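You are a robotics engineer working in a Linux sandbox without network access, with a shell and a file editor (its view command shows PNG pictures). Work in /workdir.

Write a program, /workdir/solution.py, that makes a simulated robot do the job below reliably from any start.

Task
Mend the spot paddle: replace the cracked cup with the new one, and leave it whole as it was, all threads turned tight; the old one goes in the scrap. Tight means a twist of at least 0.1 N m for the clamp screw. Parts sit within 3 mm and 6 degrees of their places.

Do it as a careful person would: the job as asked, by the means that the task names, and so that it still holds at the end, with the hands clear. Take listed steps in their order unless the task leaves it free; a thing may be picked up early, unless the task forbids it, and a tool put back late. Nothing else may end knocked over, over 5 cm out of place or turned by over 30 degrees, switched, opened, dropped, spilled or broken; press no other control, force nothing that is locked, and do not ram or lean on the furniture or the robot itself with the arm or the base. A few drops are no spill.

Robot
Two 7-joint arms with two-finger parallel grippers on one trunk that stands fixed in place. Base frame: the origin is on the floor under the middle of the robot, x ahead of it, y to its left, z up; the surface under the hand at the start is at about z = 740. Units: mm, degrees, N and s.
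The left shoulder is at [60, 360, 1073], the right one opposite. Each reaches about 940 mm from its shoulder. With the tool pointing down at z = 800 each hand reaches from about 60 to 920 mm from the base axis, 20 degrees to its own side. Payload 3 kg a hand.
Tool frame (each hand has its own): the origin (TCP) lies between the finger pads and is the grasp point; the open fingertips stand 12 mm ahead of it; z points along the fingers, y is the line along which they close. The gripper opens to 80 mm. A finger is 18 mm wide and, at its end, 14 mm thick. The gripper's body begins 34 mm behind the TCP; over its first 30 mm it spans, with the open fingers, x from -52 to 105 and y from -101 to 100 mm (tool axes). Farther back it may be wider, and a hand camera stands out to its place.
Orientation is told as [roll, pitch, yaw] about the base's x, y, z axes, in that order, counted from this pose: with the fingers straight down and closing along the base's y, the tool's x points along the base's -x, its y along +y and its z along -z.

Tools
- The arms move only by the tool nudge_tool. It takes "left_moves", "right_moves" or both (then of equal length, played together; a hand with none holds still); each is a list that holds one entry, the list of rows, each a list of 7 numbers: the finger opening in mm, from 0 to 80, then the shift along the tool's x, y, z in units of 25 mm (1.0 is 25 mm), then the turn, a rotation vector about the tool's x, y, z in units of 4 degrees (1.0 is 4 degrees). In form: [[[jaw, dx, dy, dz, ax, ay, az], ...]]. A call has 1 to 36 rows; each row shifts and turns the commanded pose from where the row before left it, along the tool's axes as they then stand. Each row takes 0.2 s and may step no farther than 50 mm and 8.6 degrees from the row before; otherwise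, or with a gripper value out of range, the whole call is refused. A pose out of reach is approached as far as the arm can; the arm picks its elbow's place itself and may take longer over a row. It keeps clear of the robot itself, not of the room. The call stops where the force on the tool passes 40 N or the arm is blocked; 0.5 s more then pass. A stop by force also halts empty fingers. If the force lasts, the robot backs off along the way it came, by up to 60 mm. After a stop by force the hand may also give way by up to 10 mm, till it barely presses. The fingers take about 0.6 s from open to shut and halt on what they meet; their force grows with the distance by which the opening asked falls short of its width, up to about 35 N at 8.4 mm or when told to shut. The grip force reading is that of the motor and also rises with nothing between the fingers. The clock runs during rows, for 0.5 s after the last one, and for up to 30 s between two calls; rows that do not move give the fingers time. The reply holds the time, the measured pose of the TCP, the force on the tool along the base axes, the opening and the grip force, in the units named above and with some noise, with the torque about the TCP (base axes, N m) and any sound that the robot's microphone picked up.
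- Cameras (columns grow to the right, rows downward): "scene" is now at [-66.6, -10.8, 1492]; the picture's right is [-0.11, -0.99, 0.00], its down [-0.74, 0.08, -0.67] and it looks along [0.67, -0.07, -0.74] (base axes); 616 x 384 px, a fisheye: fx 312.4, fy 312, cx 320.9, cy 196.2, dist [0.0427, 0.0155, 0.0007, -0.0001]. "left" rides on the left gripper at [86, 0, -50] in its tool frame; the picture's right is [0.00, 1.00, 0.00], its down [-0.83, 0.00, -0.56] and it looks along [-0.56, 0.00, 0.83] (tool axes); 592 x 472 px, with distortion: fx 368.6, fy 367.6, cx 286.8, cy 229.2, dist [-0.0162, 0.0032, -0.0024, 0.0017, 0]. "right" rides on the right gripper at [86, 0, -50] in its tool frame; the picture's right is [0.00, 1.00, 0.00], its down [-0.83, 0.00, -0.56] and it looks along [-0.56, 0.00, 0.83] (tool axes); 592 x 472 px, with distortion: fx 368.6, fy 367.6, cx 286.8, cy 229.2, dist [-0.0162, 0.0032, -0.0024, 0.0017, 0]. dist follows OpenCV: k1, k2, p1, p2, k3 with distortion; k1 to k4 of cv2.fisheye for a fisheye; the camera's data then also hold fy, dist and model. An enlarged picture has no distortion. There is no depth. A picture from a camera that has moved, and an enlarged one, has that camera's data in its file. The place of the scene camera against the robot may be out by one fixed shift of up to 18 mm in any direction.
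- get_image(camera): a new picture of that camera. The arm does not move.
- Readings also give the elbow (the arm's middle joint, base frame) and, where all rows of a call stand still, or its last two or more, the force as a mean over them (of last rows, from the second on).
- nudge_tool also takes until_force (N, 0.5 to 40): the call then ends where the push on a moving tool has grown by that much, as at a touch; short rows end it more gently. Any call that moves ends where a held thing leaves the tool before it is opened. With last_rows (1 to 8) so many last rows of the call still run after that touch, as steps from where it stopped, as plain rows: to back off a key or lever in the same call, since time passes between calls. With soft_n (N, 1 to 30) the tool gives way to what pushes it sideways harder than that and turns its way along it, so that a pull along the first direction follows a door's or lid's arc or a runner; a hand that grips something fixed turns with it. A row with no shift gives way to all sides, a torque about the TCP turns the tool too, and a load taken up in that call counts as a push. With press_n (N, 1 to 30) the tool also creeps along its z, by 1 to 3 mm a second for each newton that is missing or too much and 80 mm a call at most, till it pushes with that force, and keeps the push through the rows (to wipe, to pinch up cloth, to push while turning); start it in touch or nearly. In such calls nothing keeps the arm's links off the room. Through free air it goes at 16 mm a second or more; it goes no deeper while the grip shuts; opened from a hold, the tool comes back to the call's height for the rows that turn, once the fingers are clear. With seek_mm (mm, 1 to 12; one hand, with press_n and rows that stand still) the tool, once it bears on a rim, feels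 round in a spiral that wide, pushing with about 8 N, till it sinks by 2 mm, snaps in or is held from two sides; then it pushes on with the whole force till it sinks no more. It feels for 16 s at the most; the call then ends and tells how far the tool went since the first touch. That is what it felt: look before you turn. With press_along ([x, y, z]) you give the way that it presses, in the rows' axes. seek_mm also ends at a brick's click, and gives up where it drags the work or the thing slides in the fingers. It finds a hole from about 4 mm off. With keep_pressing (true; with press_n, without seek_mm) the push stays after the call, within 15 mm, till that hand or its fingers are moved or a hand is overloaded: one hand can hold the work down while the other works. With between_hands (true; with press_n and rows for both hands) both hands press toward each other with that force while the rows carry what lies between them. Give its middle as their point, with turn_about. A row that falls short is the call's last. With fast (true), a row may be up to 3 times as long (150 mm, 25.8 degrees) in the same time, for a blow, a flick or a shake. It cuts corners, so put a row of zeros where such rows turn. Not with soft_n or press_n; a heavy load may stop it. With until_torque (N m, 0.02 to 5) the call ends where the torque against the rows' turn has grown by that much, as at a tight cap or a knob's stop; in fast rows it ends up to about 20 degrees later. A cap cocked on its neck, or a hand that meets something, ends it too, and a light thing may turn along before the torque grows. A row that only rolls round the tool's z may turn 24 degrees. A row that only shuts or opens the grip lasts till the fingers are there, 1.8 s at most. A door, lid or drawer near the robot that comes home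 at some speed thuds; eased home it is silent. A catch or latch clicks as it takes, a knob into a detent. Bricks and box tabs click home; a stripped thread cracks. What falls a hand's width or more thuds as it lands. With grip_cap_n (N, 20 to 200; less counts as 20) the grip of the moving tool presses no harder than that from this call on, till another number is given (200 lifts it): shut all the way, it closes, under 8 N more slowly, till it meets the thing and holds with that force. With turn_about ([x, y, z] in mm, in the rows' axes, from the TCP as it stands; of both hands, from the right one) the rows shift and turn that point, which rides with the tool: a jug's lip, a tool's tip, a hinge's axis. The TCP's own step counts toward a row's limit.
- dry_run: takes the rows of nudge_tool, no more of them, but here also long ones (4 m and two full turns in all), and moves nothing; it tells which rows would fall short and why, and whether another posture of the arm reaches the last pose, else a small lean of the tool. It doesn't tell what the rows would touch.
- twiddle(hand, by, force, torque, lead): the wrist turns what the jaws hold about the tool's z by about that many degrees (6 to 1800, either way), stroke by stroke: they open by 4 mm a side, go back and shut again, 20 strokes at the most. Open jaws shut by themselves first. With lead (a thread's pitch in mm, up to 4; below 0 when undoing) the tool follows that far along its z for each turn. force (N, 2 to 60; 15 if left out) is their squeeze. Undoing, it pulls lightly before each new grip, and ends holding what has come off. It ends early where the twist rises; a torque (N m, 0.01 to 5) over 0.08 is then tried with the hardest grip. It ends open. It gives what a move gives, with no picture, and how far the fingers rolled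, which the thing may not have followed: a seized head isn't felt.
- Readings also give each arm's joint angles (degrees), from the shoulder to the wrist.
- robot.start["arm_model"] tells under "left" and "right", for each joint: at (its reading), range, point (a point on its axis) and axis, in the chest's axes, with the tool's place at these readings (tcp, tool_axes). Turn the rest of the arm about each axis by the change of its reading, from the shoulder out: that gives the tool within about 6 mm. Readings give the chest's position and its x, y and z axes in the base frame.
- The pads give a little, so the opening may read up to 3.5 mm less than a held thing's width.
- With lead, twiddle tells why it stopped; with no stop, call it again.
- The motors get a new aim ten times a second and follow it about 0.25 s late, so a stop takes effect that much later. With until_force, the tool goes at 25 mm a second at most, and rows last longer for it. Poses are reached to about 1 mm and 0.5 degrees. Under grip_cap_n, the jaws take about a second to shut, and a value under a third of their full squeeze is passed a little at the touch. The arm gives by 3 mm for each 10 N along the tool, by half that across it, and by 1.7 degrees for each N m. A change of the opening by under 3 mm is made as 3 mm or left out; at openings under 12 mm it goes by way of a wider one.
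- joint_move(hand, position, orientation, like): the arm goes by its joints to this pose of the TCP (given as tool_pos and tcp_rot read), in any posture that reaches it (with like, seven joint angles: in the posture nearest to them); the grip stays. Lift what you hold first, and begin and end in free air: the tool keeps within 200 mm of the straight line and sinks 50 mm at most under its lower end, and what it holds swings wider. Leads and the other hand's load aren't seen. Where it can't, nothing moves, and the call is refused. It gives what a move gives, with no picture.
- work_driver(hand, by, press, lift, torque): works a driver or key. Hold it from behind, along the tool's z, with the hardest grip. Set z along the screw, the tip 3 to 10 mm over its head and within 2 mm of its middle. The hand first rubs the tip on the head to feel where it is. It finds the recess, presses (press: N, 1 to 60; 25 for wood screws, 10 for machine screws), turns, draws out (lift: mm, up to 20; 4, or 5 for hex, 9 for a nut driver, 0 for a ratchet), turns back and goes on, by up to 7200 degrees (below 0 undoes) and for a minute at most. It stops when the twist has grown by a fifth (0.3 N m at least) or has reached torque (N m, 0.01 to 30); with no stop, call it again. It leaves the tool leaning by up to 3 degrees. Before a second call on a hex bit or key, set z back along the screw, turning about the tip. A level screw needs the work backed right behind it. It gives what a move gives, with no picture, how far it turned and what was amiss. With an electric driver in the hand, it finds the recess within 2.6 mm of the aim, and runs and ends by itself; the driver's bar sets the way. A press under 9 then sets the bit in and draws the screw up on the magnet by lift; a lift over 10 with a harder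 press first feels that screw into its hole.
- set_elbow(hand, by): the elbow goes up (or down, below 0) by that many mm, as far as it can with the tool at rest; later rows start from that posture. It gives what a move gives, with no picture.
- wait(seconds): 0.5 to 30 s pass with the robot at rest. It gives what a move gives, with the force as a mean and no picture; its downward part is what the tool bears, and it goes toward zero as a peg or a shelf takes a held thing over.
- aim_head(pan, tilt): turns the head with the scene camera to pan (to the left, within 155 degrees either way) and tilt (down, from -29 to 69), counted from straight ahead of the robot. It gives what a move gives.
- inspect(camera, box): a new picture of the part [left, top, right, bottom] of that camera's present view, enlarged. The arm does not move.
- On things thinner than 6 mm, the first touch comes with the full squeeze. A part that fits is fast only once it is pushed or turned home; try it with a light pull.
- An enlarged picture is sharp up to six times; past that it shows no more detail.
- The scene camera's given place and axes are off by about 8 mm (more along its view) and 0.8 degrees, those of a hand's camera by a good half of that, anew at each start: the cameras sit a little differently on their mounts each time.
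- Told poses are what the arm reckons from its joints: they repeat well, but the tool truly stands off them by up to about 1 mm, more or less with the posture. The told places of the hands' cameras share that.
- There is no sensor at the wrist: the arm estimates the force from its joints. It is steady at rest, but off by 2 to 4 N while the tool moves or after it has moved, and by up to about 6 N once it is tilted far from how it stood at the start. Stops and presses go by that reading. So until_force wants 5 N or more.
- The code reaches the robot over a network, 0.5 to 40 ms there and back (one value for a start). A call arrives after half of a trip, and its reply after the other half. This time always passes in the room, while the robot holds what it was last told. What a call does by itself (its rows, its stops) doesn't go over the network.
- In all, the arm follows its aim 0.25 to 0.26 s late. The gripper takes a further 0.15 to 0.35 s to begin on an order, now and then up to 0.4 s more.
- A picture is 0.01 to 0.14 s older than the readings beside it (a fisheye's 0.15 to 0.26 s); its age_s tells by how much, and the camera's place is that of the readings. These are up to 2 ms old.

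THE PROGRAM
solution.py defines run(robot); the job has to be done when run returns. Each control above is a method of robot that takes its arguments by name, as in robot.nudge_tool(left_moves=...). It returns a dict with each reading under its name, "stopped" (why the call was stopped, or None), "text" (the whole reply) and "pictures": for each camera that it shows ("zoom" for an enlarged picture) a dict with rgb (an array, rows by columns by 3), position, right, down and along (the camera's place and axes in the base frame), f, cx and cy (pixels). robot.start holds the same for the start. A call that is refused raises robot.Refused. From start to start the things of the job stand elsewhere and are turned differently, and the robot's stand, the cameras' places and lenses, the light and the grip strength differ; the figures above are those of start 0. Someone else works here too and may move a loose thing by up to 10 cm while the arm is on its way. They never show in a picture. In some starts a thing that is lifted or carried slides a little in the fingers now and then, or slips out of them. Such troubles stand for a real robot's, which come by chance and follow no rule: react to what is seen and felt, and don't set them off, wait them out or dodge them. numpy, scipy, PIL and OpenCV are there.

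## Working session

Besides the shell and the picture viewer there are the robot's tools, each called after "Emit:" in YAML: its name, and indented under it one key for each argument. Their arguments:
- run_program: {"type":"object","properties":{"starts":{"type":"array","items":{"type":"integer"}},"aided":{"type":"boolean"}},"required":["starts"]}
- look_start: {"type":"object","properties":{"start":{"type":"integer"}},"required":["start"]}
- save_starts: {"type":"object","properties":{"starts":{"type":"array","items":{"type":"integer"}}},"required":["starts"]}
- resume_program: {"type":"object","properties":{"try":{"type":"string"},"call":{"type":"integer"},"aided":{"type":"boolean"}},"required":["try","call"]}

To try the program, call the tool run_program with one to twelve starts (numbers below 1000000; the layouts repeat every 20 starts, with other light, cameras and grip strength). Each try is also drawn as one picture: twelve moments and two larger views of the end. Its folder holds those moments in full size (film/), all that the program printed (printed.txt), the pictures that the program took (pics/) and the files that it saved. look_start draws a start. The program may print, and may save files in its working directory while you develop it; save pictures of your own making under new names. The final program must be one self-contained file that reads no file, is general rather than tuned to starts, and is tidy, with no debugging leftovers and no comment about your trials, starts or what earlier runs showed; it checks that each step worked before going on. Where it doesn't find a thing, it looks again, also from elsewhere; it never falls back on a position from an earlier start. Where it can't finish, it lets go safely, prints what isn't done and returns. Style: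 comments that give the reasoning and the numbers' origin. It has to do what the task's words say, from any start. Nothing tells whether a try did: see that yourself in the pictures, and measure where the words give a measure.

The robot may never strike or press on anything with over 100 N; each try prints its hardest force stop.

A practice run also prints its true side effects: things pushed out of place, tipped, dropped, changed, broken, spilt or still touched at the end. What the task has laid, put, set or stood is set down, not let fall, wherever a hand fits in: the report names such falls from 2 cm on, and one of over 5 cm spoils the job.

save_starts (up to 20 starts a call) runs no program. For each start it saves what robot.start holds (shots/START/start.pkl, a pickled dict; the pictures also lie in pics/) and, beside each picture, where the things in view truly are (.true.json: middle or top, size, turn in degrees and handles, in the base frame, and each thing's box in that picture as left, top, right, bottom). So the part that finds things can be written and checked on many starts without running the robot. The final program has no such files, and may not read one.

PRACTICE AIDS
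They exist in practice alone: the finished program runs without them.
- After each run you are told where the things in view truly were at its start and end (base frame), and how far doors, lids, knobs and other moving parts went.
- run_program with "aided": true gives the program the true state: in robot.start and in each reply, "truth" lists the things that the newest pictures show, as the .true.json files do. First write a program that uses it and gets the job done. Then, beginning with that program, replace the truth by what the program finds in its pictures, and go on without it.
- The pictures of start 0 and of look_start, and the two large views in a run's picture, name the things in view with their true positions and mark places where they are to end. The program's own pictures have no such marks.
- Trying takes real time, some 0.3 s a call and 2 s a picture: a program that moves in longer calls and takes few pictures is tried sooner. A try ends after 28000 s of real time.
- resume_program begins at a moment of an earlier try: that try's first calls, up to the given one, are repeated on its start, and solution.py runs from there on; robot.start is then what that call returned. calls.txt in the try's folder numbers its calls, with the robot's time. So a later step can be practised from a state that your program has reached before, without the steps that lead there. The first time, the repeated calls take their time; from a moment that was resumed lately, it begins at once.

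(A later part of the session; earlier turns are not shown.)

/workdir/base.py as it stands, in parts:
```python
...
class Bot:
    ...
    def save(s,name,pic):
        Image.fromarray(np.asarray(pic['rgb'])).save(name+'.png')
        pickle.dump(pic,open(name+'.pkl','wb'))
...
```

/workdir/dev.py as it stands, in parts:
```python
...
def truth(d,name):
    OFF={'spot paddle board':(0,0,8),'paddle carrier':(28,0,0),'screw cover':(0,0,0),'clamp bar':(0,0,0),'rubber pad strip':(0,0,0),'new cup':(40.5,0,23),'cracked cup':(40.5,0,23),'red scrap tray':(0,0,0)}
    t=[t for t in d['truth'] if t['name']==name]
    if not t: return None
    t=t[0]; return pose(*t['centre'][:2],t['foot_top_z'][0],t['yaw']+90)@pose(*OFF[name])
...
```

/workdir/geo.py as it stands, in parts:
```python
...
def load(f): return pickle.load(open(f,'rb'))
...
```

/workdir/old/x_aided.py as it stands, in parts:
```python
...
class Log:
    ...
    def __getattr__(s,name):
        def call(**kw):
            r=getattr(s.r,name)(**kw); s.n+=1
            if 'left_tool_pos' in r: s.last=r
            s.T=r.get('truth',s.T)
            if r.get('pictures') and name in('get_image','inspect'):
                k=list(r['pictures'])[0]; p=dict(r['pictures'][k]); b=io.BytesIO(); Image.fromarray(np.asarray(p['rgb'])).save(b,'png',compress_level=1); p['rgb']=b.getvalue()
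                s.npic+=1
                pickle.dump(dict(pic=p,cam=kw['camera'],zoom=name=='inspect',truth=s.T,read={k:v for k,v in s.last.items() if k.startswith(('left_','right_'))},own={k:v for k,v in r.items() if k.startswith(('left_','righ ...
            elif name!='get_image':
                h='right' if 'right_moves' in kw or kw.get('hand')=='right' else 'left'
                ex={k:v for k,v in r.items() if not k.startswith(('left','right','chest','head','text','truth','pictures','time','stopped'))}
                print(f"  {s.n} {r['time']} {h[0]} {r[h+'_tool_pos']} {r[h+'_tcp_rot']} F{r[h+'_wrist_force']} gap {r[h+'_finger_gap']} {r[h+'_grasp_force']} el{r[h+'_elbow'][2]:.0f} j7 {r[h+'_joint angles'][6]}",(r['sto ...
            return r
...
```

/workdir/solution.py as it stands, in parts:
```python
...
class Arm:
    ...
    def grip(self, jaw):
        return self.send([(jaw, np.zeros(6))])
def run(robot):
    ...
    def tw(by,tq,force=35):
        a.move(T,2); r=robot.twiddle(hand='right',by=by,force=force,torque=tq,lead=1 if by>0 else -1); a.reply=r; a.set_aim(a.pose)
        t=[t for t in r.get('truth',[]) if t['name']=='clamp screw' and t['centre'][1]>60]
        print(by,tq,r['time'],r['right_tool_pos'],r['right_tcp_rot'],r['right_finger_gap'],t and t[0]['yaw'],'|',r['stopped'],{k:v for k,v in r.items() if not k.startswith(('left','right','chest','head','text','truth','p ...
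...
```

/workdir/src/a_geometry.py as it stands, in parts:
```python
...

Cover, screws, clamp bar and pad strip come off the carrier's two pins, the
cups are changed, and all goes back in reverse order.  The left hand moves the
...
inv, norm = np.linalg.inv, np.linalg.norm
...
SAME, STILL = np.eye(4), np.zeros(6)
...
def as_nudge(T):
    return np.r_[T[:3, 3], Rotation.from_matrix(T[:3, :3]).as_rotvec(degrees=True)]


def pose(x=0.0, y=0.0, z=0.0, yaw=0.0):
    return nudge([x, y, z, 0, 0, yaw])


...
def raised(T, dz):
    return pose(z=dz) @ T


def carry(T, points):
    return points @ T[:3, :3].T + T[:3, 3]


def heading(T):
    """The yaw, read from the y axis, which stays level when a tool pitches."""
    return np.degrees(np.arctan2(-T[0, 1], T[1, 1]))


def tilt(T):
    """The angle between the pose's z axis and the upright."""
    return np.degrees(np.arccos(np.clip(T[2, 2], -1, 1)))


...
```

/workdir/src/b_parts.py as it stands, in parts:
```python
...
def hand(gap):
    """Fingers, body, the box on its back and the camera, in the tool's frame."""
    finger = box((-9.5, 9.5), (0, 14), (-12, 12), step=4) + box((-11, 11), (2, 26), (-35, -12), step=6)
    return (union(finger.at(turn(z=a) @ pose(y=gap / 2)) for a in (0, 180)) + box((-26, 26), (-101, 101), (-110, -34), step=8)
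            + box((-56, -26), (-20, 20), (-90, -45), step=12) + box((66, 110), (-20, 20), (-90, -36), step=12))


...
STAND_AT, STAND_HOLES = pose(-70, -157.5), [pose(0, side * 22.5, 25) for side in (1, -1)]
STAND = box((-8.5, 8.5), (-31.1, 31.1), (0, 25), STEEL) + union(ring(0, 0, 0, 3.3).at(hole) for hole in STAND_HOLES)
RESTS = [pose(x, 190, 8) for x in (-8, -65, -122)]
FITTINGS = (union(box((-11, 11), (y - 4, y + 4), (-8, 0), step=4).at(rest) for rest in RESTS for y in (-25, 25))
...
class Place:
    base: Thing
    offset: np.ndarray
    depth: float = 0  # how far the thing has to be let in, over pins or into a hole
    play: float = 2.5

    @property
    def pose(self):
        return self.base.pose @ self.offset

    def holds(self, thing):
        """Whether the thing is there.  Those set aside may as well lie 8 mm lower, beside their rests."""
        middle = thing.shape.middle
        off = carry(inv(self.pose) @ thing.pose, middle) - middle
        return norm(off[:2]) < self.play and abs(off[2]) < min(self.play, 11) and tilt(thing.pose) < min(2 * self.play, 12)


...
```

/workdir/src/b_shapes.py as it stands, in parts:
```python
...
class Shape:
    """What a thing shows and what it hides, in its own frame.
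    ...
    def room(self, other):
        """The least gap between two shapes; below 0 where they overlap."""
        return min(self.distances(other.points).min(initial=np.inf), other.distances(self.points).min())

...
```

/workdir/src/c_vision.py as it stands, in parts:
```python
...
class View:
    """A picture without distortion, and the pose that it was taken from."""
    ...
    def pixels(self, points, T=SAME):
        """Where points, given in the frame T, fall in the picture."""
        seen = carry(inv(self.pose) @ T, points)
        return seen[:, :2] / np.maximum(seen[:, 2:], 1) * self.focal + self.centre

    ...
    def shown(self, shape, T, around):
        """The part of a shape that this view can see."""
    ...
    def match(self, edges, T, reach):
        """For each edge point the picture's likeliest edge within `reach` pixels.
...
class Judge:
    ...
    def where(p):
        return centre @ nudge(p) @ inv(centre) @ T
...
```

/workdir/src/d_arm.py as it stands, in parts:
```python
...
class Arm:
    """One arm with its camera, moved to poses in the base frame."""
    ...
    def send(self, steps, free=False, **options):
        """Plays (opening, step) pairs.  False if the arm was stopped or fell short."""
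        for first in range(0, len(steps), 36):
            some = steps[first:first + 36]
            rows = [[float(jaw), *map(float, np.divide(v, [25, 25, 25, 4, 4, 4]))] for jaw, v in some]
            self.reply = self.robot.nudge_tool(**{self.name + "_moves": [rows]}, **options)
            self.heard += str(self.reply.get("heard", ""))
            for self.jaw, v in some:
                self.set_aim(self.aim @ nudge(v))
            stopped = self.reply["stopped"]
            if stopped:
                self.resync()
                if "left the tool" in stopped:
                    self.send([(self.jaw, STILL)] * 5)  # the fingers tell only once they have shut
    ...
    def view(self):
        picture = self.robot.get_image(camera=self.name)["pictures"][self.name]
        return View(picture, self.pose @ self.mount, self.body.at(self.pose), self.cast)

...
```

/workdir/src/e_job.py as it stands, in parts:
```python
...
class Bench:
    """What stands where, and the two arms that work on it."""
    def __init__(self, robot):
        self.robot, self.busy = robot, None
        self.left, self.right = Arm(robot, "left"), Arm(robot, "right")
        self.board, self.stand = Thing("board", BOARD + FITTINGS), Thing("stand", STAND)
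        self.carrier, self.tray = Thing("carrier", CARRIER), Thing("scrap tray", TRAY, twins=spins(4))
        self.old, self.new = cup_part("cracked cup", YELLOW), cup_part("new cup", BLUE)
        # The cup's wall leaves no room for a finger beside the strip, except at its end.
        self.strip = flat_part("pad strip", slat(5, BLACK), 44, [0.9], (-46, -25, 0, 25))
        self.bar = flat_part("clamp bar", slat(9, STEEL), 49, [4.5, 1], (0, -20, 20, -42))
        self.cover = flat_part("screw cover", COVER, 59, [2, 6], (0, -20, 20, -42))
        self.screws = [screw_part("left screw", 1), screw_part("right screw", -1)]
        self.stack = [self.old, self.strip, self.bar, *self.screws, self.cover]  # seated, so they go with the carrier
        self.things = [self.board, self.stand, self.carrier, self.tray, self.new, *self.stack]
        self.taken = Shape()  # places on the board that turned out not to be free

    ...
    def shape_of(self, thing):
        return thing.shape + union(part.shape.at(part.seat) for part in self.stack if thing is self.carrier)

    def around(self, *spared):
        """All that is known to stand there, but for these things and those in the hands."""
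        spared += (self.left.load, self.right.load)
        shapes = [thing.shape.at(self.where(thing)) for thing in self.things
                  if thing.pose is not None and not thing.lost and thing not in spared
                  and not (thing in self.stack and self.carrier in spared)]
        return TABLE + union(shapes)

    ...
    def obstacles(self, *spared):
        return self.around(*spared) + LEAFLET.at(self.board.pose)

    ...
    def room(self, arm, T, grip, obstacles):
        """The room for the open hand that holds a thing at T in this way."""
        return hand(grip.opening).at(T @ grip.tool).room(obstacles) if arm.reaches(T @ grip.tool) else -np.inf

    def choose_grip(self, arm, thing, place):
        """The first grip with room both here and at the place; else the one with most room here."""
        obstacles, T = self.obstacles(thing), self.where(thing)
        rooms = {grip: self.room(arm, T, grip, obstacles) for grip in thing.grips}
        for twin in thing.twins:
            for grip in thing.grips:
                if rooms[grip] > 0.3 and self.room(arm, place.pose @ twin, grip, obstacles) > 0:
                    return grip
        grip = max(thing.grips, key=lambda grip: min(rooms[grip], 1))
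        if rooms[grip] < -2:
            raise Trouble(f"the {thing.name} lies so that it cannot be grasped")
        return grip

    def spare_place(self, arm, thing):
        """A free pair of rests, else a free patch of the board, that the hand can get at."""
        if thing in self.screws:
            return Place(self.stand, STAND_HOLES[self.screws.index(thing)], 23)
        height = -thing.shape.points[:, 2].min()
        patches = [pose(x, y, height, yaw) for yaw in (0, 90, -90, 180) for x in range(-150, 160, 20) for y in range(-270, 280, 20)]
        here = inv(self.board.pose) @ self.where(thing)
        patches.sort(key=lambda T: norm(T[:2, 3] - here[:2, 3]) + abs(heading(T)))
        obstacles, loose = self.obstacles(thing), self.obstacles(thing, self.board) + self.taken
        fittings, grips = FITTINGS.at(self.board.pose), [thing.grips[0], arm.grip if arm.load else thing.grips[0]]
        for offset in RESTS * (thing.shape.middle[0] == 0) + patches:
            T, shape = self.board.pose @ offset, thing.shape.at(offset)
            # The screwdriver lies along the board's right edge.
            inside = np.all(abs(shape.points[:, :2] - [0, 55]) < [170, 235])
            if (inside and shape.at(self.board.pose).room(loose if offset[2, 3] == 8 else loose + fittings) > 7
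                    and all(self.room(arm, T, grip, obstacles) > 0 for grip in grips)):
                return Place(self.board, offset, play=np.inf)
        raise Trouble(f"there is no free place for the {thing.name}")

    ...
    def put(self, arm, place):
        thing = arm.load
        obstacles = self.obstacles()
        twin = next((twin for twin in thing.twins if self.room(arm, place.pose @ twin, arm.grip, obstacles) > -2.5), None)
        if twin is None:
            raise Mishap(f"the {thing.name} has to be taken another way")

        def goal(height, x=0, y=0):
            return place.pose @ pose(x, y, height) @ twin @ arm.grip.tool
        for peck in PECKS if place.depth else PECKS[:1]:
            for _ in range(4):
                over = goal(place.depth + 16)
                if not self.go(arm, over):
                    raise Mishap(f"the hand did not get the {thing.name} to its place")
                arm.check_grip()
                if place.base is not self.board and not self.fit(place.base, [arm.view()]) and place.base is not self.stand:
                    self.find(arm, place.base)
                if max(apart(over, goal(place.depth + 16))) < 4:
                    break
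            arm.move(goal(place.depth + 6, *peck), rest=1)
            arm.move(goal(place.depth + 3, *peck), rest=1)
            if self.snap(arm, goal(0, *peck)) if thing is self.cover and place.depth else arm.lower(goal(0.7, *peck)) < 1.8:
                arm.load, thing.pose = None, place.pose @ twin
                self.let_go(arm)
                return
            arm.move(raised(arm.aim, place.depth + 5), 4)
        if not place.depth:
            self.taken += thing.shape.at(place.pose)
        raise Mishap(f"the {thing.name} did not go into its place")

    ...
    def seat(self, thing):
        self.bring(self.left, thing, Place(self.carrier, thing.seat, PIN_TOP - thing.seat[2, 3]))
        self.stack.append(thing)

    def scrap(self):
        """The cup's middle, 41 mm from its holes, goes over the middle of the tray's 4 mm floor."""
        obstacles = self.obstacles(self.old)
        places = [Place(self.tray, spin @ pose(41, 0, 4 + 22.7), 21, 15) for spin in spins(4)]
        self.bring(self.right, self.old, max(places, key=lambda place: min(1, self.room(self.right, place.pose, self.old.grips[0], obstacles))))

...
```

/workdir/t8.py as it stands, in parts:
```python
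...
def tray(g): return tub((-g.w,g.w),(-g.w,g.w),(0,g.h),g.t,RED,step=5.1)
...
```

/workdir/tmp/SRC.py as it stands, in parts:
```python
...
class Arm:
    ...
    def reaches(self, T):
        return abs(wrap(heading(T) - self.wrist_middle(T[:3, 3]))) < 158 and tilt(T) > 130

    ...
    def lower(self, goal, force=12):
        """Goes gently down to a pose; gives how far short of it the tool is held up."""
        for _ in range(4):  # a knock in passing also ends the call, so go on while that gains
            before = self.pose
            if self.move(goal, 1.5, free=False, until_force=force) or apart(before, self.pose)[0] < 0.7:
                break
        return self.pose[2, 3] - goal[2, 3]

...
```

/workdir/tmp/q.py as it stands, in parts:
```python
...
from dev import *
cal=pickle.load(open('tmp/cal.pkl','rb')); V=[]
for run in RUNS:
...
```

```bash
cd /workdir; sed -i 's/for offset in RESTS \* (thing.shape.middle\[0\] == 0) + patches:/for offset in RESTS * (thing in (self.cover, self.bar, self.strip)) + patches:/' src/e_job.py; sed -i 's/for x in (-8, -65, -122)/for x in (-122, -65, -8)/' src/b_parts.py
cat > src/x_dev.py <<'E'


# ---- development only: logging, and staged drops
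import pickle, io, time, traceback
from PIL import Image
DROP = None
LOG = open('log.txt', 'w', buffering=1); _print = print
def log(*a): _print(*a, file=LOG)
def print(*a): _print(f"[{ST['t']:.0f}s #{ST['n']}]", *a); log('!!', *a)
ST = dict(t=0, n=0, truth=[], k=0, bench=None)
np.set_printoptions(suppress=True, precision=1, linewidth=200)
class Log:
    def __init__(s, robot): s.r = robot; s.start = robot.start; s.Refused = robot.Refused
    def __getattr__(s, name):
        def call(**kw):
            if DROP and name == 'nudge_tool': r = DROP(s.r, kw) or s.r.nudge_tool(**kw)
            else: r = getattr(s.r, name)(**kw)
            ST['n'] += 1; ST['t'] = r.get('time', ST['t']); ST['truth'] = r.get('truth', ST['truth'])
            if name not in ('get_image', 'inspect'):
                h = 'right' if 'right_moves' in kw or kw.get('hand') == 'right' else 'left'
                log(f"  {ST['n']} {r['time']} {h[0]} {r[h+'_tool_pos']} {r[h+'_tcp_rot']} F{r[h+'_wrist_force']} gap {r[h+'_finger_gap']} j7 {r[h+'_joint angles'][6]}",
                    (r['stopped'] or '').replace('the force on the tool', 'F').replace('stopped in ', '')[:70], r.get('heard', ''))
            return r
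        return call
def terr(thing, T):
    names = {'carrier': 'paddle carrier', 'scrap tray': 'red scrap tray', 'pad strip': 'rubber pad strip', 'left screw': 'clamp screw', 'right screw': 'clamp screw'}
    c = [t for t in ST['truth'] if t['name'] == names.get(thing.name, thing.name) and 'centre' in t]
    if not c: return ''
    m = carry(T, thing.shape.middle); t = min(c, key=lambda t: norm(m - t['centre']))
    return f"ERR {m - t['centre']} yaw {(heading(T) - t['yaw']) % 180 - 90:.1f} tilt {tilt(T):.0f}/{t['tilt']}"
def overlay(view, shape, T, around):
    im = np.clip(view.rgb, 0, 255).astype('uint8').copy(); e = view.shown(shape, T, around).edges
    if len(e):
        uv = view.pixels(e[:, :3], T); f, ac, w = view.match(e, T, 2); ok = (norm(f - uv, axis=1) < 1.2) & (w > .1)
        for u, o in zip(uv, ok): cv2.circle(im, tuple(np.round(u * 16).astype(int)), 12, (0, 255, 0) if o else (255, 0, 0), -1, cv2.LINE_AA, 4)
    return im
def snap_shot(tag, views, shape, T, around):
    ST['k'] += 1; Image.fromarray(np.hstack([overlay(v, shape, T, around) for v in views])).save(f"v{ST['k']:03d}_{tag.replace(' ', '')}.jpg", quality=88); return ST['k']
def flat(s): return s.edges, s.spots, s.solids
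def png(p):
    p = dict(p); b = io.BytesIO(); Image.fromarray(np.asarray(p['rgb'], np.uint8)).save(b, 'png', compress_level=1); p['rgb'] = b.getvalue(); return p
def dump(tag, views, **kw):
    pickle.dump(dict(views=[(png(v.raw), v.pose, flat(v.hiding), v.rawcast) for v in views], truth=ST['truth'], **kw), open(f"d{ST['k']:03d}_{tag.replace(' ', '')}.pkl", 'wb'))
_vi = View.__init__
def _v(self, picture, camera, hiding, cast): _vi(self, picture, camera, hiding, cast); self.raw = picture; self.rawcast = cast
View.__init__ = _v
_support = support; SUP = []
def support(shape, T, views, around):
    r = _support(shape, T, views, around); SUP.append((r, shape, T, views, around)); del SUP[:-4]; return r
_fit = Bench.fit
def fit(self, thing, views, *a, **k):
    old = thing.pose; ok = _fit(self, thing, views, *a, **k); r, shape, T, _, around = SUP[-1]
    n = snap_shot(thing.name + ('' if ok else 'X'), views, shape, T, around)
    if not ok: dump('fit' + thing.name, views, name=thing.name, start=a[0] if a else old, T=T, shape=flat(shape), around=flat(around))
    log(f"FIT v{n} {thing.name} {ok} {r[0]:.2f} {r[1]:.2f} at {as_nudge(T)}", '' if old is None else f"moved {as_nudge(inv(old) @ T)}", terr(thing, T)); return ok
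Bench.fit = fit
_seek = Bench.seek
def seek(self, thing, views, point, radius):
    t0 = time.process_time(); T = _seek(self, thing, views, point, radius); around = self.around(thing); shape = self.shape_of(thing)
    n = snap_shot('seek' + thing.name, views, shape, SAME if T is None else T, around)
    if len(views) > 1: dump('seek' + thing.name, views, name=thing.name, T=T, point=point, radius=radius, shape=flat(shape), around=flat(around))
    log(f"SEEK v{n} {thing.name}", None if T is None else (as_nudge(T), np.round(_support(shape, T, views, around), 2).tolist(), terr(thing, T)), round(time.process_time() - t0, 1)); return T
Bench.seek = seek
_cg = Arm.check_grip
def check_grip(self):
    old = self.grip.tool; _cg(self); _, shape, _, views, _ = SUP[-1]; n = snap_shot('held' + self.load.name, views, shape, inv(self.grip.tool), Shape())
    dump('held' + self.load.name, views, name=self.load.name, old=old, tool=self.pose)
    log(f"HELD v{n} {self.load.name}", [round(float(s[0][0]), 2) for s in SUP[-3:]], as_nudge(inv(old) @ self.grip.tool), terr(self.load, self.pose @ inv(self.grip.tool)))
Arm.check_grip = check_grip
def traced(name):
    f = getattr(Bench, name)
    def g(self, *a, **k):
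        ST['bench'] = self
        log(f"> {name}", *[x.name if hasattr(x, 'name') else f"{x.base.name} {as_nudge(x.offset)}" if isinstance(x, Place) else as_nudge(x.tool) if isinstance(x, Grip) else x for x in a if not isinstance(x, list)]); return f(self, *a, **k)
    setattr(Bench, name, g)
for _n in 'calibrate bring pick put find spin straddle'.split(): traced(_n)
_run = run
def run(robot):
    t0 = time.process_time()
    try: _run(Log(robot))
    except Exception: _print(traceback.format_exc()[-900:])
    _print('cpu', round(time.process_time() - t0))
E
cat > mk.sh <<'E'
#!/bin/bash
# mk.sh [extra dev files]: assemble solution.py
cd /workdir/src; cat a_geometry.py b_shapes.py b_parts.py c_vision.py d_arm.py e_job.py "$@" > ../solution.py; cd ..; python -m py_compile solution.py && wc -l solution.py
E
chmod +x mk.sh; ./mk.sh x_dev.py; git add src mk.sh >/dev/null; git -c user.name=me -c user.email=me@x commit -qm "first full program"; python -m pyflakes solution.py 2>/dev/null | head
cat > t10.py <<'E'
# offline: the planning parts, with true poses
from dev import *
cal=pickle.load(open('tmp/cal.pkl','rb'))
class R: pass
for n in range(20):
    r=R(); r.start=pickle.load(open(f'shots/{n}/start.pkl','rb')); b=Bench(r)
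    import json
    tr=[x for f in glob.glob(f'shots/{n}/**/*.true.json',recursive=True) for v in json.load(open(f)).values() if isinstance(v,list) for x in v]
    d=dict(truth=tr); C=truth(d,'paddle carrier')
    if C is None: C=truth(d,'screw cover')@pose(z=-59)
    b.carrier.pose=C; b.board.pose=C@pose(30); b.stand.pose=b.board.pose@STAND_AT; b.tray.pose=b.board.pose@pose(90,-140); b.new.pose=truth(d,'new cup')
    if b.new.pose is None: print(n,'no cup'); continue
    for p in b.stack: p.pose=C@p.seat
    t0=time.time(); out=[n]
    def do(arm,th,pl):
        g=b.choose_grip(arm,th,pl); ob=b.obstacles(th); out.append(f"{th.name[:6]} g{th.grips.index(g)} {b.room(arm,b.where(th),g,ob):.1f}/{max(b.room(arm,pl.pose@t,g,ob) for t in th.twins):.1f}")
        if th in b.stack: b.stack.remove(th)
        th.pose=pl.pose
    L,Q=b.left,b.right
    do(L,b.cover,b.spare_place(L,b.cover))
    for s in b.screws: b.stack.remove(s); s.pose=C@raised(s.seat,4); do(Q,s,b.spare_place(Q,s))
    do(L,b.bar,b.spare_place(L,b.bar)); pl=b.spare_place(L,b.strip); out.append(str(as_nudge(pl.offset)[[0,1,5]])); do(L,b.strip,pl)
    b.bring=do; b.scrap()
    for p in b.new,b.strip,b.bar: b.seat(p)
    for s in b.screws: do(Q,s,Place(b.carrier,raised(s.seat,4),19)); b.stack.append(s)
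    b.seat(b.cover); print(*out,round(time.time()-t0,1))
E
python t10.py
```

```text
1274 solution.py
0 screw  g0 6.0/10.5 left s g0 1.5/0.5 right  g0 1.5/0.5 clamp  g0 1.5/11.5 [ -8. 190.   0.] pad st g0 0.5/7.5 cracke g0 20.0/13.3 new cu g0 17.5/20.0 pad st g0 7.5/0.5 clamp  g0 11.5/1.5 left s g0 0.5/1.5 right  g0 0.5/1.5 screw  g0 10.5/6.0 1.2
1 screw  g0 6.0/10.5 left s g0 1.5/0.5 right  g0 1.5/0.5 clamp  g0 1.5/11.5 [ -8. 190.   0.] pad st g0 0.5/7.5 cracke g0 20.0/13.3 new cu g3 2.3/27.1 pad st g0 7.5/0.5 clamp  g0 11.5/1.5 left s g0 0.5/1.5 right  g0 0.5/1.5 screw  g0 10.5/6.0 1.0
2 screw  g0 6.0/10.5 left s g0 1.5/0.5 right  g0 1.5/0.5 clamp  g0 1.5/11.5 [ -8. 190.   0.] pad st g0 0.5/7.5 cracke g0 20.0/13.3 new cu g0 17.5/20.0 pad st g0 7.5/0.5 clamp  g0 11.5/1.5 left s g0 0.5/1.5 right  g0 0.5/1.5 screw  g0 10.5/6.0 1.1
3 screw  g0 6.0/10.5 left s g0 1.5/0.5 right  g0 1.5/0.5 clamp  g0 1.5/11.5 [ 70. -10.   0.] pad st g0 0.5/1.4 cracke g0 20.0/13.3 new cu g0 17.5/20.0 pad st g0 1.4/0.5 clamp  g0 11.5/1.5 left s g0 0.5/1.5 right  g0 0.5/1.5 screw  g0 10.5/6.0 1.1
4 screw  g0 6.0/10.5 left s g0 1.5/0.5 right  g0 1.5/0.5 clamp  g0 1.5/11.5 [ -8. 190.   0.] pad st g0 0.5/7.5 cracke g0 20.0/13.3 new cu g0 4.6/20.0 pad st g0 7.5/0.5 clamp  g0 11.5/1.5 left s g0 0.5/1.5 right  g0 0.5/1.5 screw  g0 10.5/6.0 1.2
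5 screw  g0 6.0/10.5 left s g0 1.5/0.5 right  g0 1.5/0.5 clamp  g0 1.5/11.5 [ -8. 190.   0.] pad st g0 0.5/7.5 cracke g0 20.0/13.3 new cu g0 17.1/20.0 pad st g0 7.5/0.5 clamp  g0 11.5/1.5 left s g0 0.5/1.5 right  g0 0.5/1.5 screw  g0 10.5/6.0 1.1
6 screw  g0 6.0/10.5 left s g0 1.5/0.5 right  g0 1.5/0.5 clamp  g0 1.5/11.5 [ -8. 190.   0.] pad st g0 0.5/7.5 cracke g0 20.0/13.3 new cu g0 4.7/20.0 pad st g0 7.5/0.5 clamp  g0 11.5/1.5 left s g0 0.5/1.5 right  g0 0.5/1.5 screw  g0 10.5/6.0 1.1
7 screw  g0 6.0/10.5 left s g0 1.5/0.5 right  g0 1.5/0.5 clamp  g0 1.5/11.5 [ -8. 190.   0.] pad st g0 0.5/7.5 cracke g0 20.0/13.3 new cu g0 12.2/20.0 pad st g0 7.5/0.5 clamp  g0 11.5/1.5 left s g0 0.5/1.5 right  g0 0.5/1.5 screw  g0 10.5/6.0 1.1
8 screw  g0 6.0/10.5 left s g0 1.5/0.5 right  g0 1.5/0.5 clamp  g0 1.5/11.5 [ -8. 190.   0.] pad st g0 0.5/7.5 cracke g0 20.0/13.3 new cu g0 3.9/20.0 pad st g0 7.5/0.5 clamp  g0 11.5/1.5 left s g0 0.5/1.5 right  g0 0.5/1.5 screw  g0 10.5/6.0 1.0
9 screw  g0 6.0/10.5 left s g0 1.5/0.5 right  g0 1.5/0.5 clamp  g0 1.5/11.5 [ -8. 190.   0.] pad st g0 0.5/7.5 cracke g0 20.0/13.3 new cu g0 17.5/20.0 pad st g0 7.5/0.5 clamp  g0 11.5/1.5 left s g0 0.5/1.5 right  g0 0.5/1.5 screw  g0 10.5/6.0 1.0
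10 screw  g0 6.0/10.5 left s g0 1.5/0.5 right  g0 1.5/0.5 clamp  g0 1.5/11.5 [ -8. 190.   0.] pad st g0 0.5/7.5 cracke g0 20.0/13.3 new cu g0 5.9/20.0 pad st g0 7.5/0.5 clamp  g0 11.5/1.5 left s g0 0.5/1.5 right  g0 0.5/1.5 screw  g0 10.5/6.0 1.0
11 screw  g0 6.0/10.5 left s g0 1.5/0.5 right  g0 1.5/0.5 clamp  g0 1.5/11.5 [ -8. 190.   0.] pad st g0 0.5/7.5 cracke g0 20.0/13.3 new cu g0 17.5/20.0 pad st g0 7.5/0.5 clamp  g0 11.5/1.5 left s g0 0.5/1.5 right  g0 0.5/1.5 screw  g0 10.5/6.0 1.0
12 screw  g0 6.0/10.5 left s g0 1.5/0.5 right  g0 1.5/0.5 clamp  g0 1.5/11.5 [ -8. 190.   0.] pad st g0 0.5/7.5 cracke g0 20.0/13.3 new cu g6 17.1/26.5 pad st g0 7.5/0.5 clamp  g0 11.5/1.5 left s g0 0.5/1.5 right  g0 0.5/1.5 screw  g0 10.5/6.0 1.1
13 screw  g0 6.0/10.5 left s g0 1.5/0.5 right  g0 1.5/0.5 clamp  g0 1.5/11.5 [ -8. 190.   0.] pad st g0 0.5/7.5 cracke g0 20.0/13.3 new cu g6 3.7/26.5 pad st g0 7.5/0.5 clamp  g0 11.5/1.5 left s g0 0.5/1.5 right  g0 0.5/1.5 screw  g0 10.5/6.0 1.0
14 screw  g0 6.0/10.5 left s g0 1.5/0.5 right  g0 1.5/0.5 clamp  g0 1.5/11.5 [ -8. 190.   0.] pad st g0 0.5/7.5 cracke g0 20.0/13.3 new cu g0 17.5/20.0 pad st g0 7.5/0.5 clamp  g0 11.5/1.5 left s g0 0.5/1.5 right  g0 0.5/1.5 screw  g0 10.5/6.0 1.4
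15 screw  g0 6.0/10.5 left s g0 1.5/0.5 right  g0 1.5/0.5 clamp  g0 1.5/11.5 [ -8. 190.   0.] pad st g0 0.5/7.5 cracke g0 20.0/13.3 new cu g1 14.7/10.5 pad st g0 7.5/0.5 clamp  g0 11.5/1.5 left s g0 0.5/1.5 right  g0 0.5/1.5 screw  g0 10.5/6.0 1.1
16 screw  g0 6.0/10.5 left s g0 1.5/0.5 right  g0 1.5/0.5 clamp  g0 1.5/11.5 [ -8. 190.   0.] pad st g0 0.5/7.5 cracke g0 20.0/13.3 new cu g0 5.1/20.0 pad st g0 7.5/0.5 clamp  g0 11.5/1.5 left s g0 0.5/1.5 right  g0 0.5/1.5 screw  g0 10.5/6.0 1.0
17 screw  g0 6.0/10.5 left s g0 1.5/0.5 right  g0 1.5/0.5 clamp  g0 1.5/11.5 [ -8. 190.   0.] pad st g0 0.5/6.9 cracke g0 20.0/13.3 new cu g0 17.0/20.0 pad st g0 7.5/0.5 clamp  g0 11.5/1.5 left s g0 0.5/1.5 right  g0 0.5/1.5 screw  g0 10.5/6.0 1.0
18 screw  g0 6.0/10.5 left s g0 1.5/0.5 right  g0 1.5/0.5 clamp  g0 1.5/11.5 [ -8. 190.   0.] pad st g0 0.5/7.5 cracke g0 20.0/13.3 new cu g2 3.0/20.0 pad st g0 7.5/0.5 clamp  g0 11.5/1.5 left s g0 0.5/1.5 right  g0 0.5/1.5 screw  g0 10.5/6.0 1.2
19 screw  g0 6.0/10.5 left s g0 1.5/0.5 right  g0 1.5/0.5 clamp  g0 1.5/11.5 [ -8. 190.   0.] pad st g0 0.5/7.5 cracke g0 20.0/13.3 new cu g3 2.3/27.1 pad st g0 7.5/0.5 clamp  g0 11.5/1.5 left s g0 0.5/1.5 right  g0 0.5/1.5 screw  g0 10.5/6.0 1.0bash: git: command not found
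bash: git: command not found
```

```bash
cd /workdir; python - <<'E'
s=open('src/b_parts.py').read()
s=s.replace('''    depth: float = 0  # how far the thing has to be let in, over pins or into a hole
    play: float = 2.5
''','''    depth: float = 0   # how far the thing has to be let in, over pins or into a hole
    play: float = 2.5  # how far off it may end
    fall: float = 0.7  # how far above its place it is let go, to spare the arm a knock
''')
open('src/b_parts.py','w').write(s)
s=open('src/e_job.py').read()
s=s.replace('''        """The room for the open hand that holds a thing at T in this way."""
        return hand(grip.opening).at(T @ grip.tool).room(obstacles) if arm.reaches(T @ grip.tool) else -np.inf
''','''        """The room for the hand, open and shut, that holds a thing at T in this way."""
        body = hand(grip.opening) + hand(grip.width)
        return body.at(T @ grip.tool).room(obstacles) if arm.reaches(T @ grip.tool) else -np.inf
''')
s=s.replace("self.room(arm, place.pose @ twin, grip, obstacles) > 0:","self.room(arm, raised(place.pose, place.fall) @ twin, grip, obstacles) > 0:")
s=s.replace("STAND_HOLES[self.screws.index(thing)], 23)","STAND_HOLES[self.screws.index(thing)], 23, fall=4)")
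s=s.replace('''        twin = next((twin for twin in thing.twins if self.room(arm, place.pose @ twin, arm.grip, obstacles) > -2.5), None)
''','''        twin = next((twin for twin in thing.twins
                     if self.room(arm, raised(place.pose, place.fall) @ twin, arm.grip, obstacles) > -1.5), None)
''')
s=s.replace("arm.lower(goal(0.7, *peck)) < 1.8:","arm.lower(goal(place.fall, *peck)) < 1.8:")
open('src/e_job.py','w').write(s)
E
python t10.py | sed -n '1p;2p'; ./mk.sh x_dev.py; mkdir -p old/v1; cp src/* old/v1/
```

```text
0 screw  g0 3.0/10.5 left s g0 1.5/-2.5 right  g0 1.5/-2.5 clamp  g0 1.5/11.5 [ -8. 190.   0.] pad st g0 0.5/7.5 cracke g0 20.0/13.3 new cu g0 17.5/20.0 pad st g0 7.5/0.5 clamp  g0 11.5/1.5 left s g8 0.7/4.7 right  g8 0.7/4.7 screw  g0 10.5/3.0 2.1
1 screw  g0 3.0/10.5 left s g0 1.5/-2.5 right  g0 1.5/-2.5 clamp  g0 1.5/11.5 [ -8. 190.   0.] pad st g0 0.5/7.5 cracke g0 20.0/13.3 new cu g3 2.3/27.1 pad st g0 7.5/0.5 clamp  g0 11.5/1.5 left s g8 0.7/4.7 right  g8 0.7/4.7 screw  g0 10.5/3.0 2.0
1277 solution.py
```

Emit:
run_program:
  starts: [120,121,124,132]
  aided: true

```text
start 120: the program ran to its end; ended at 495 s after 250 calls; force stops 0; side effects: none; picture: runs/027_start120/film.png
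truly, at the start (base frame, mm): new cup middle [595.0, 250.0, 765.0], turned -90.0 degrees; rubber pad strip middle [455.0, 50.0, 794.0], turned -90.0 degrees; clamp bar middle [455.0, 50.0, 801.0], turned -90.0 degrees; screw cover middle [455.0, 50.0, 813.0], turned -90.0 degrees; cracked cup middle [414.0, 50.0, 783.0], turned -90.0 degrees; scrap top [575.0, -90.0, 752.0], turned -90.0 degrees; paddle carrier middle [427.0, 50.0, 780.0], turned -90.0 degrees; spot paddle board middle [485.0, 50.0, 756.0], turned -90.0 degrees; red scrap tray middle [575.0, -90.0, 760.0], turned -90.0 degrees; cross screwdriver middle [435.0, -208.0, 763.0], turned 0.0 degrees; spot paddle leaflet middle [786.0, 60.0, 873.0], turned -86.0 degrees
truly, at the end (base frame, mm): new cup middle [594.0, 250.0, 765.0], turned -90.0 degrees; rubber pad strip middle [476.0, 239.0, 758.0], turned -90.0 degrees; clamp bar middle [419.0, 240.0, 760.0], turned -90.0 degrees; clamp screw middle [415.0, -86.0, 763.0], turned 156.0 degrees; clamp screw middle [416.0, -130.0, 763.0], turned 137.0 degrees; screw cover middle [363.0, 239.0, 762.0], turned -90.0 degrees; cracked cup middle [555.0, 120.0, 765.0], turned 180.0 degrees; spot paddle board middle [485.0, 50.0, 756.0], turned -90.0 degrees; paddle carrier middle [426.0, 50.0, 780.0], turned -90.0 degrees; spot paddle leaflet middle [786.0, 60.0, 873.0], turned -86.0 degrees
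[482s #241] Giving up: the scrap tray was not found. Not done: scrap the cracked cup; fit the new cup; fit the pad strip; fit the clamp bar; do up the left screw; do up the right screw; press the cover on.
~~~~~~^^^^^
  File "solution.py", line 1049, in let_go
    arm.set_jaw(max(arm.grip.opening if arm.grip else 18, arm.gap))
    ~~~~~~~~~~~^^^^^^^^^^^^^^^^^^^^^^^^^^^^^^^^^^^^^^^^^^^^^^^^^^^^
  File "solution.py", line 677, in set_jaw
    return self.send([(jaw, STILL)]) or self.send([(jaw, STILL)])
           ~~~~~~~~~^^^^^^^^^^^^^^^^
  File "solution.py", line 649, in send
    self.reply = self.robot.nudge_tool(**{self.name + "_moves": [rows]}, **options)
                 ~~~~~~~~~~~~~~~~~~~~~^^^^^^^^^^^^^^^^^^^^^^^^^^^^^^^^^^^^^^^^^^^^^
  File "solution.py", line 1212, in call
    else: r = getattr(s.r, name)(**kw)
              ~~~~~~~~~~~~~~~~~~^^^^^^
           ~~~~~~~~~~~~^^
Refused: 80.2 is not a number from 0 to 80

cpu 23

start 121: the program ran to its end; ended at 510 s after 248 calls; force stops 0; side effects: none; picture: runs/027_start121/film.png
truly, at the start (base frame, mm): new cup middle [629.0, -31.0, 765.0], turned 11.0 degrees; rubber pad strip middle [505.0, -50.0, 794.0], turned -90.0 degrees; clamp bar middle [505.0, -50.0, 801.0], turned -90.0 degrees; screw cover middle [505.0, -50.0, 813.0], turned -90.0 degrees; cracked cup middle [464.0, -50.0, 783.0], turned -90.0 degrees; scrap top [625.0, -190.0, 752.0], turned -90.0 degrees; cross screwdriver middle [485.0, -308.0, 763.0], turned 0.0 degrees; spot paddle leaflet middle [836.0, -3.0, 873.0], turned -94.0 degrees; spot paddle board middle [535.0, -50.0, 756.0], turned -90.0 degrees; paddle carrier middle [477.0, -50.0, 780.0], turned -90.0 degrees; red scrap tray middle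 [625.0, -190.0, 760.0], turned -90.0 degrees
truly, at the end (base frame, mm): new cup middle [629.0, -31.0, 765.0], turned 11.0 degrees; rubber pad strip middle [526.0, 139.0, 758.0], turned -90.0 degrees; clamp bar middle [470.0, 142.0, 760.0], turned -90.0 degrees; clamp screw middle [465.0, -186.0, 763.0], turned 133.0 degrees; clamp screw middle [466.0, -229.0, 763.0], turned 118.0 degrees; screw cover middle [413.0, 144.0, 762.0], turned -90.0 degrees; cracked cup middle [604.0, 99.0, 765.0], turned -90.0 degrees; scrap top [625.0, -190.0, 752.0], turned -90.0 degrees; cross screwdriver middle [485.0, -308.0, 763.0], turned 0.0 degrees; red scrap tray middle [625.0, -190.0, 760.0], turned -90.0 degrees; sponge middle [690.0, 720.0, 820.0]
[490s #238] Giving up: the scrap tray was not found. Not done: scrap the cracked cup; fit the new cup; fit the pad strip; fit the clamp bar; do up the left screw; do up the right screw; press the cover on.
cpu 24

start 124: the program ran to its end; ended at 531 s after 259 calls; force stops 0; side effects: none; picture: runs/027_start124/film.png
truly, at the start (base frame, mm): new cup middle [669.0, 193.0, 765.0], turned -109.0 degrees; rubber pad strip middle [505.0, -100.0, 794.0], turned -90.0 degrees; clamp bar middle [505.0, -100.0, 801.0], turned -90.0 degrees; screw cover middle [505.0, -100.0, 813.0], turned -90.0 degrees; cracked cup middle [464.0, -100.0, 783.0], turned -90.0 degrees; scrap top [625.0, -240.0, 752.0], turned -90.0 degrees; paddle carrier middle [477.0, -100.0, 780.0], turned -90.0 degrees; spot paddle board middle [535.0, -100.0, 756.0], turned -90.0 degrees; red scrap tray middle [625.0, -240.0, 760.0], turned -90.0 degrees; cross screwdriver middle [485.0, -358.0, 763.0], turned 0.0 degrees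; spot paddle leaflet middle [861.0, -134.0, 873.0], turned -95.0 degrees
truly, at the end (base frame, mm): new cup middle [669.0, 193.0, 765.0], turned -109.0 degrees; rubber pad strip middle [527.0, 90.0, 758.0], turned -90.0 degrees; clamp bar middle [470.0, 91.0, 760.0], turned -90.0 degrees; clamp screw middle [465.0, -235.0, 763.0], turned 148.0 degrees; clamp screw middle [465.0, -281.0, 763.0], turned 133.0 degrees; screw cover middle [413.0, 89.0, 762.0], turned -90.0 degrees; cracked cup middle [604.0, 30.0, 765.0], turned -90.0 degrees; scrap top [625.0, -240.0, 752.0], turned -90.0 degrees; spot paddle board middle [535.0, -100.0, 756.0], turned -90.0 degrees; paddle carrier middle [478.0, -99.0, 780.0], turned -90.0 degrees; red scrap tray middle [625.0, -240.0, 760.0], turned -90.0 degrees; spot paddle leaflet middle [861.0, -134.0, 873.0], turned -95.0 degrees; sponge middle [690.0, 670.0, 820.0]; cross screwdriver middle [485.0, -358.0, 763.0], turned 0.0 degrees
truly, parts that move: disinfectant spray trigger turns from 0 (shut) to 22 (open) degrees: -0 at the start, -0 to -0 on the way, -0 at the end
[519s #251] Giving up: the scrap tray was not found. Not done: scrap the cracked cup; fit the new cup; fit the pad strip; fit the clamp bar; do up the left screw; do up the right screw; press the cover on.
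~~~~~~^^^^^
  File "solution.py", line 1049, in let_go
    arm.set_jaw(max(arm.grip.opening if arm.grip else 18, arm.gap))
    ~~~~~~~~~~~^^^^^^^^^^^^^^^^^^^^^^^^^^^^^^^^^^^^^^^^^^^^^^^^^^^^
  File "solution.py", line 677, in set_jaw
    return self.send([(jaw, STILL)]) or self.send([(jaw, STILL)])
           ~~~~~~~~~^^^^^^^^^^^^^^^^
  File "solution.py", line 649, in send
    self.reply = self.robot.nudge_tool(**{self.name + "_moves": [rows]}, **options)
                 ~~~~~~~~~~~~~~~~~~~~~^^^^^^^^^^^^^^^^^^^^^^^^^^^^^^^^^^^^^^^^^^^^^
  File "solution.py", line 1212, in call
    else: r = getattr(s.r, name)(**kw)
              ~~~~~~~~~~~~~~~~~~^^^^^^
           ~~~~~~~~~~~~^^
Refused: 80.1 is not a number from 0 to 80

cpu 26

start 132: the program ran to its end; ended at 506 s after 254 calls; force stops 0; side effects: none; picture: runs/027_start132/film.png
truly, at the start (base frame, mm): new cup middle [535.0, 118.0, 765.0], turned -173.0 degrees; clamp bar middle [405.0, 0.0, 801.0], turned -90.0 degrees; screw cover middle [405.0, 0.0, 813.0], turned -90.0 degrees; cracked cup middle [364.0, 0.0, 783.0], turned -90.0 degrees; scrap top [525.0, -140.0, 752.0], turned -90.0 degrees; cross screwdriver middle [385.0, -258.0, 763.0], turned 0.0 degrees; red scrap tray middle [525.0, -140.0, 760.0], turned -90.0 degrees; spot paddle leaflet middle [760.0, -50.0, 873.0], turned -87.0 degrees
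truly, at the end (base frame, mm): new cup middle [535.0, 118.0, 765.0], turned -173.0 degrees; rubber pad strip middle [428.0, 190.0, 758.0], turned -90.0 degrees; clamp bar middle [372.0, 191.0, 760.0], turned -90.0 degrees; clamp screw middle [364.0, -135.0, 763.0], turned 129.0 degrees; clamp screw middle [366.0, -180.0, 763.0], turned 141.0 degrees; screw cover middle [314.0, 191.0, 762.0], turned -90.0 degrees; cracked cup middle [524.0, -10.0, 765.0], turned 179.0 degrees; scrap top [525.0, -140.0, 752.0], turned -90.0 degrees; cross screwdriver middle [385.0, -258.0, 763.0], turned 0.0 degrees; red scrap tray middle [525.0, -140.0, 760.0], turned -90.0 degrees; sponge middle [590.0, 770.0, 820.0]
[485s #243] Giving up: the scrap tray was not found. Not done: scrap the cracked cup; fit the new cup; fit the pad strip; fit the clamp bar; do up the left screw; do up the right screw; press the cover on.
cpu 24
```

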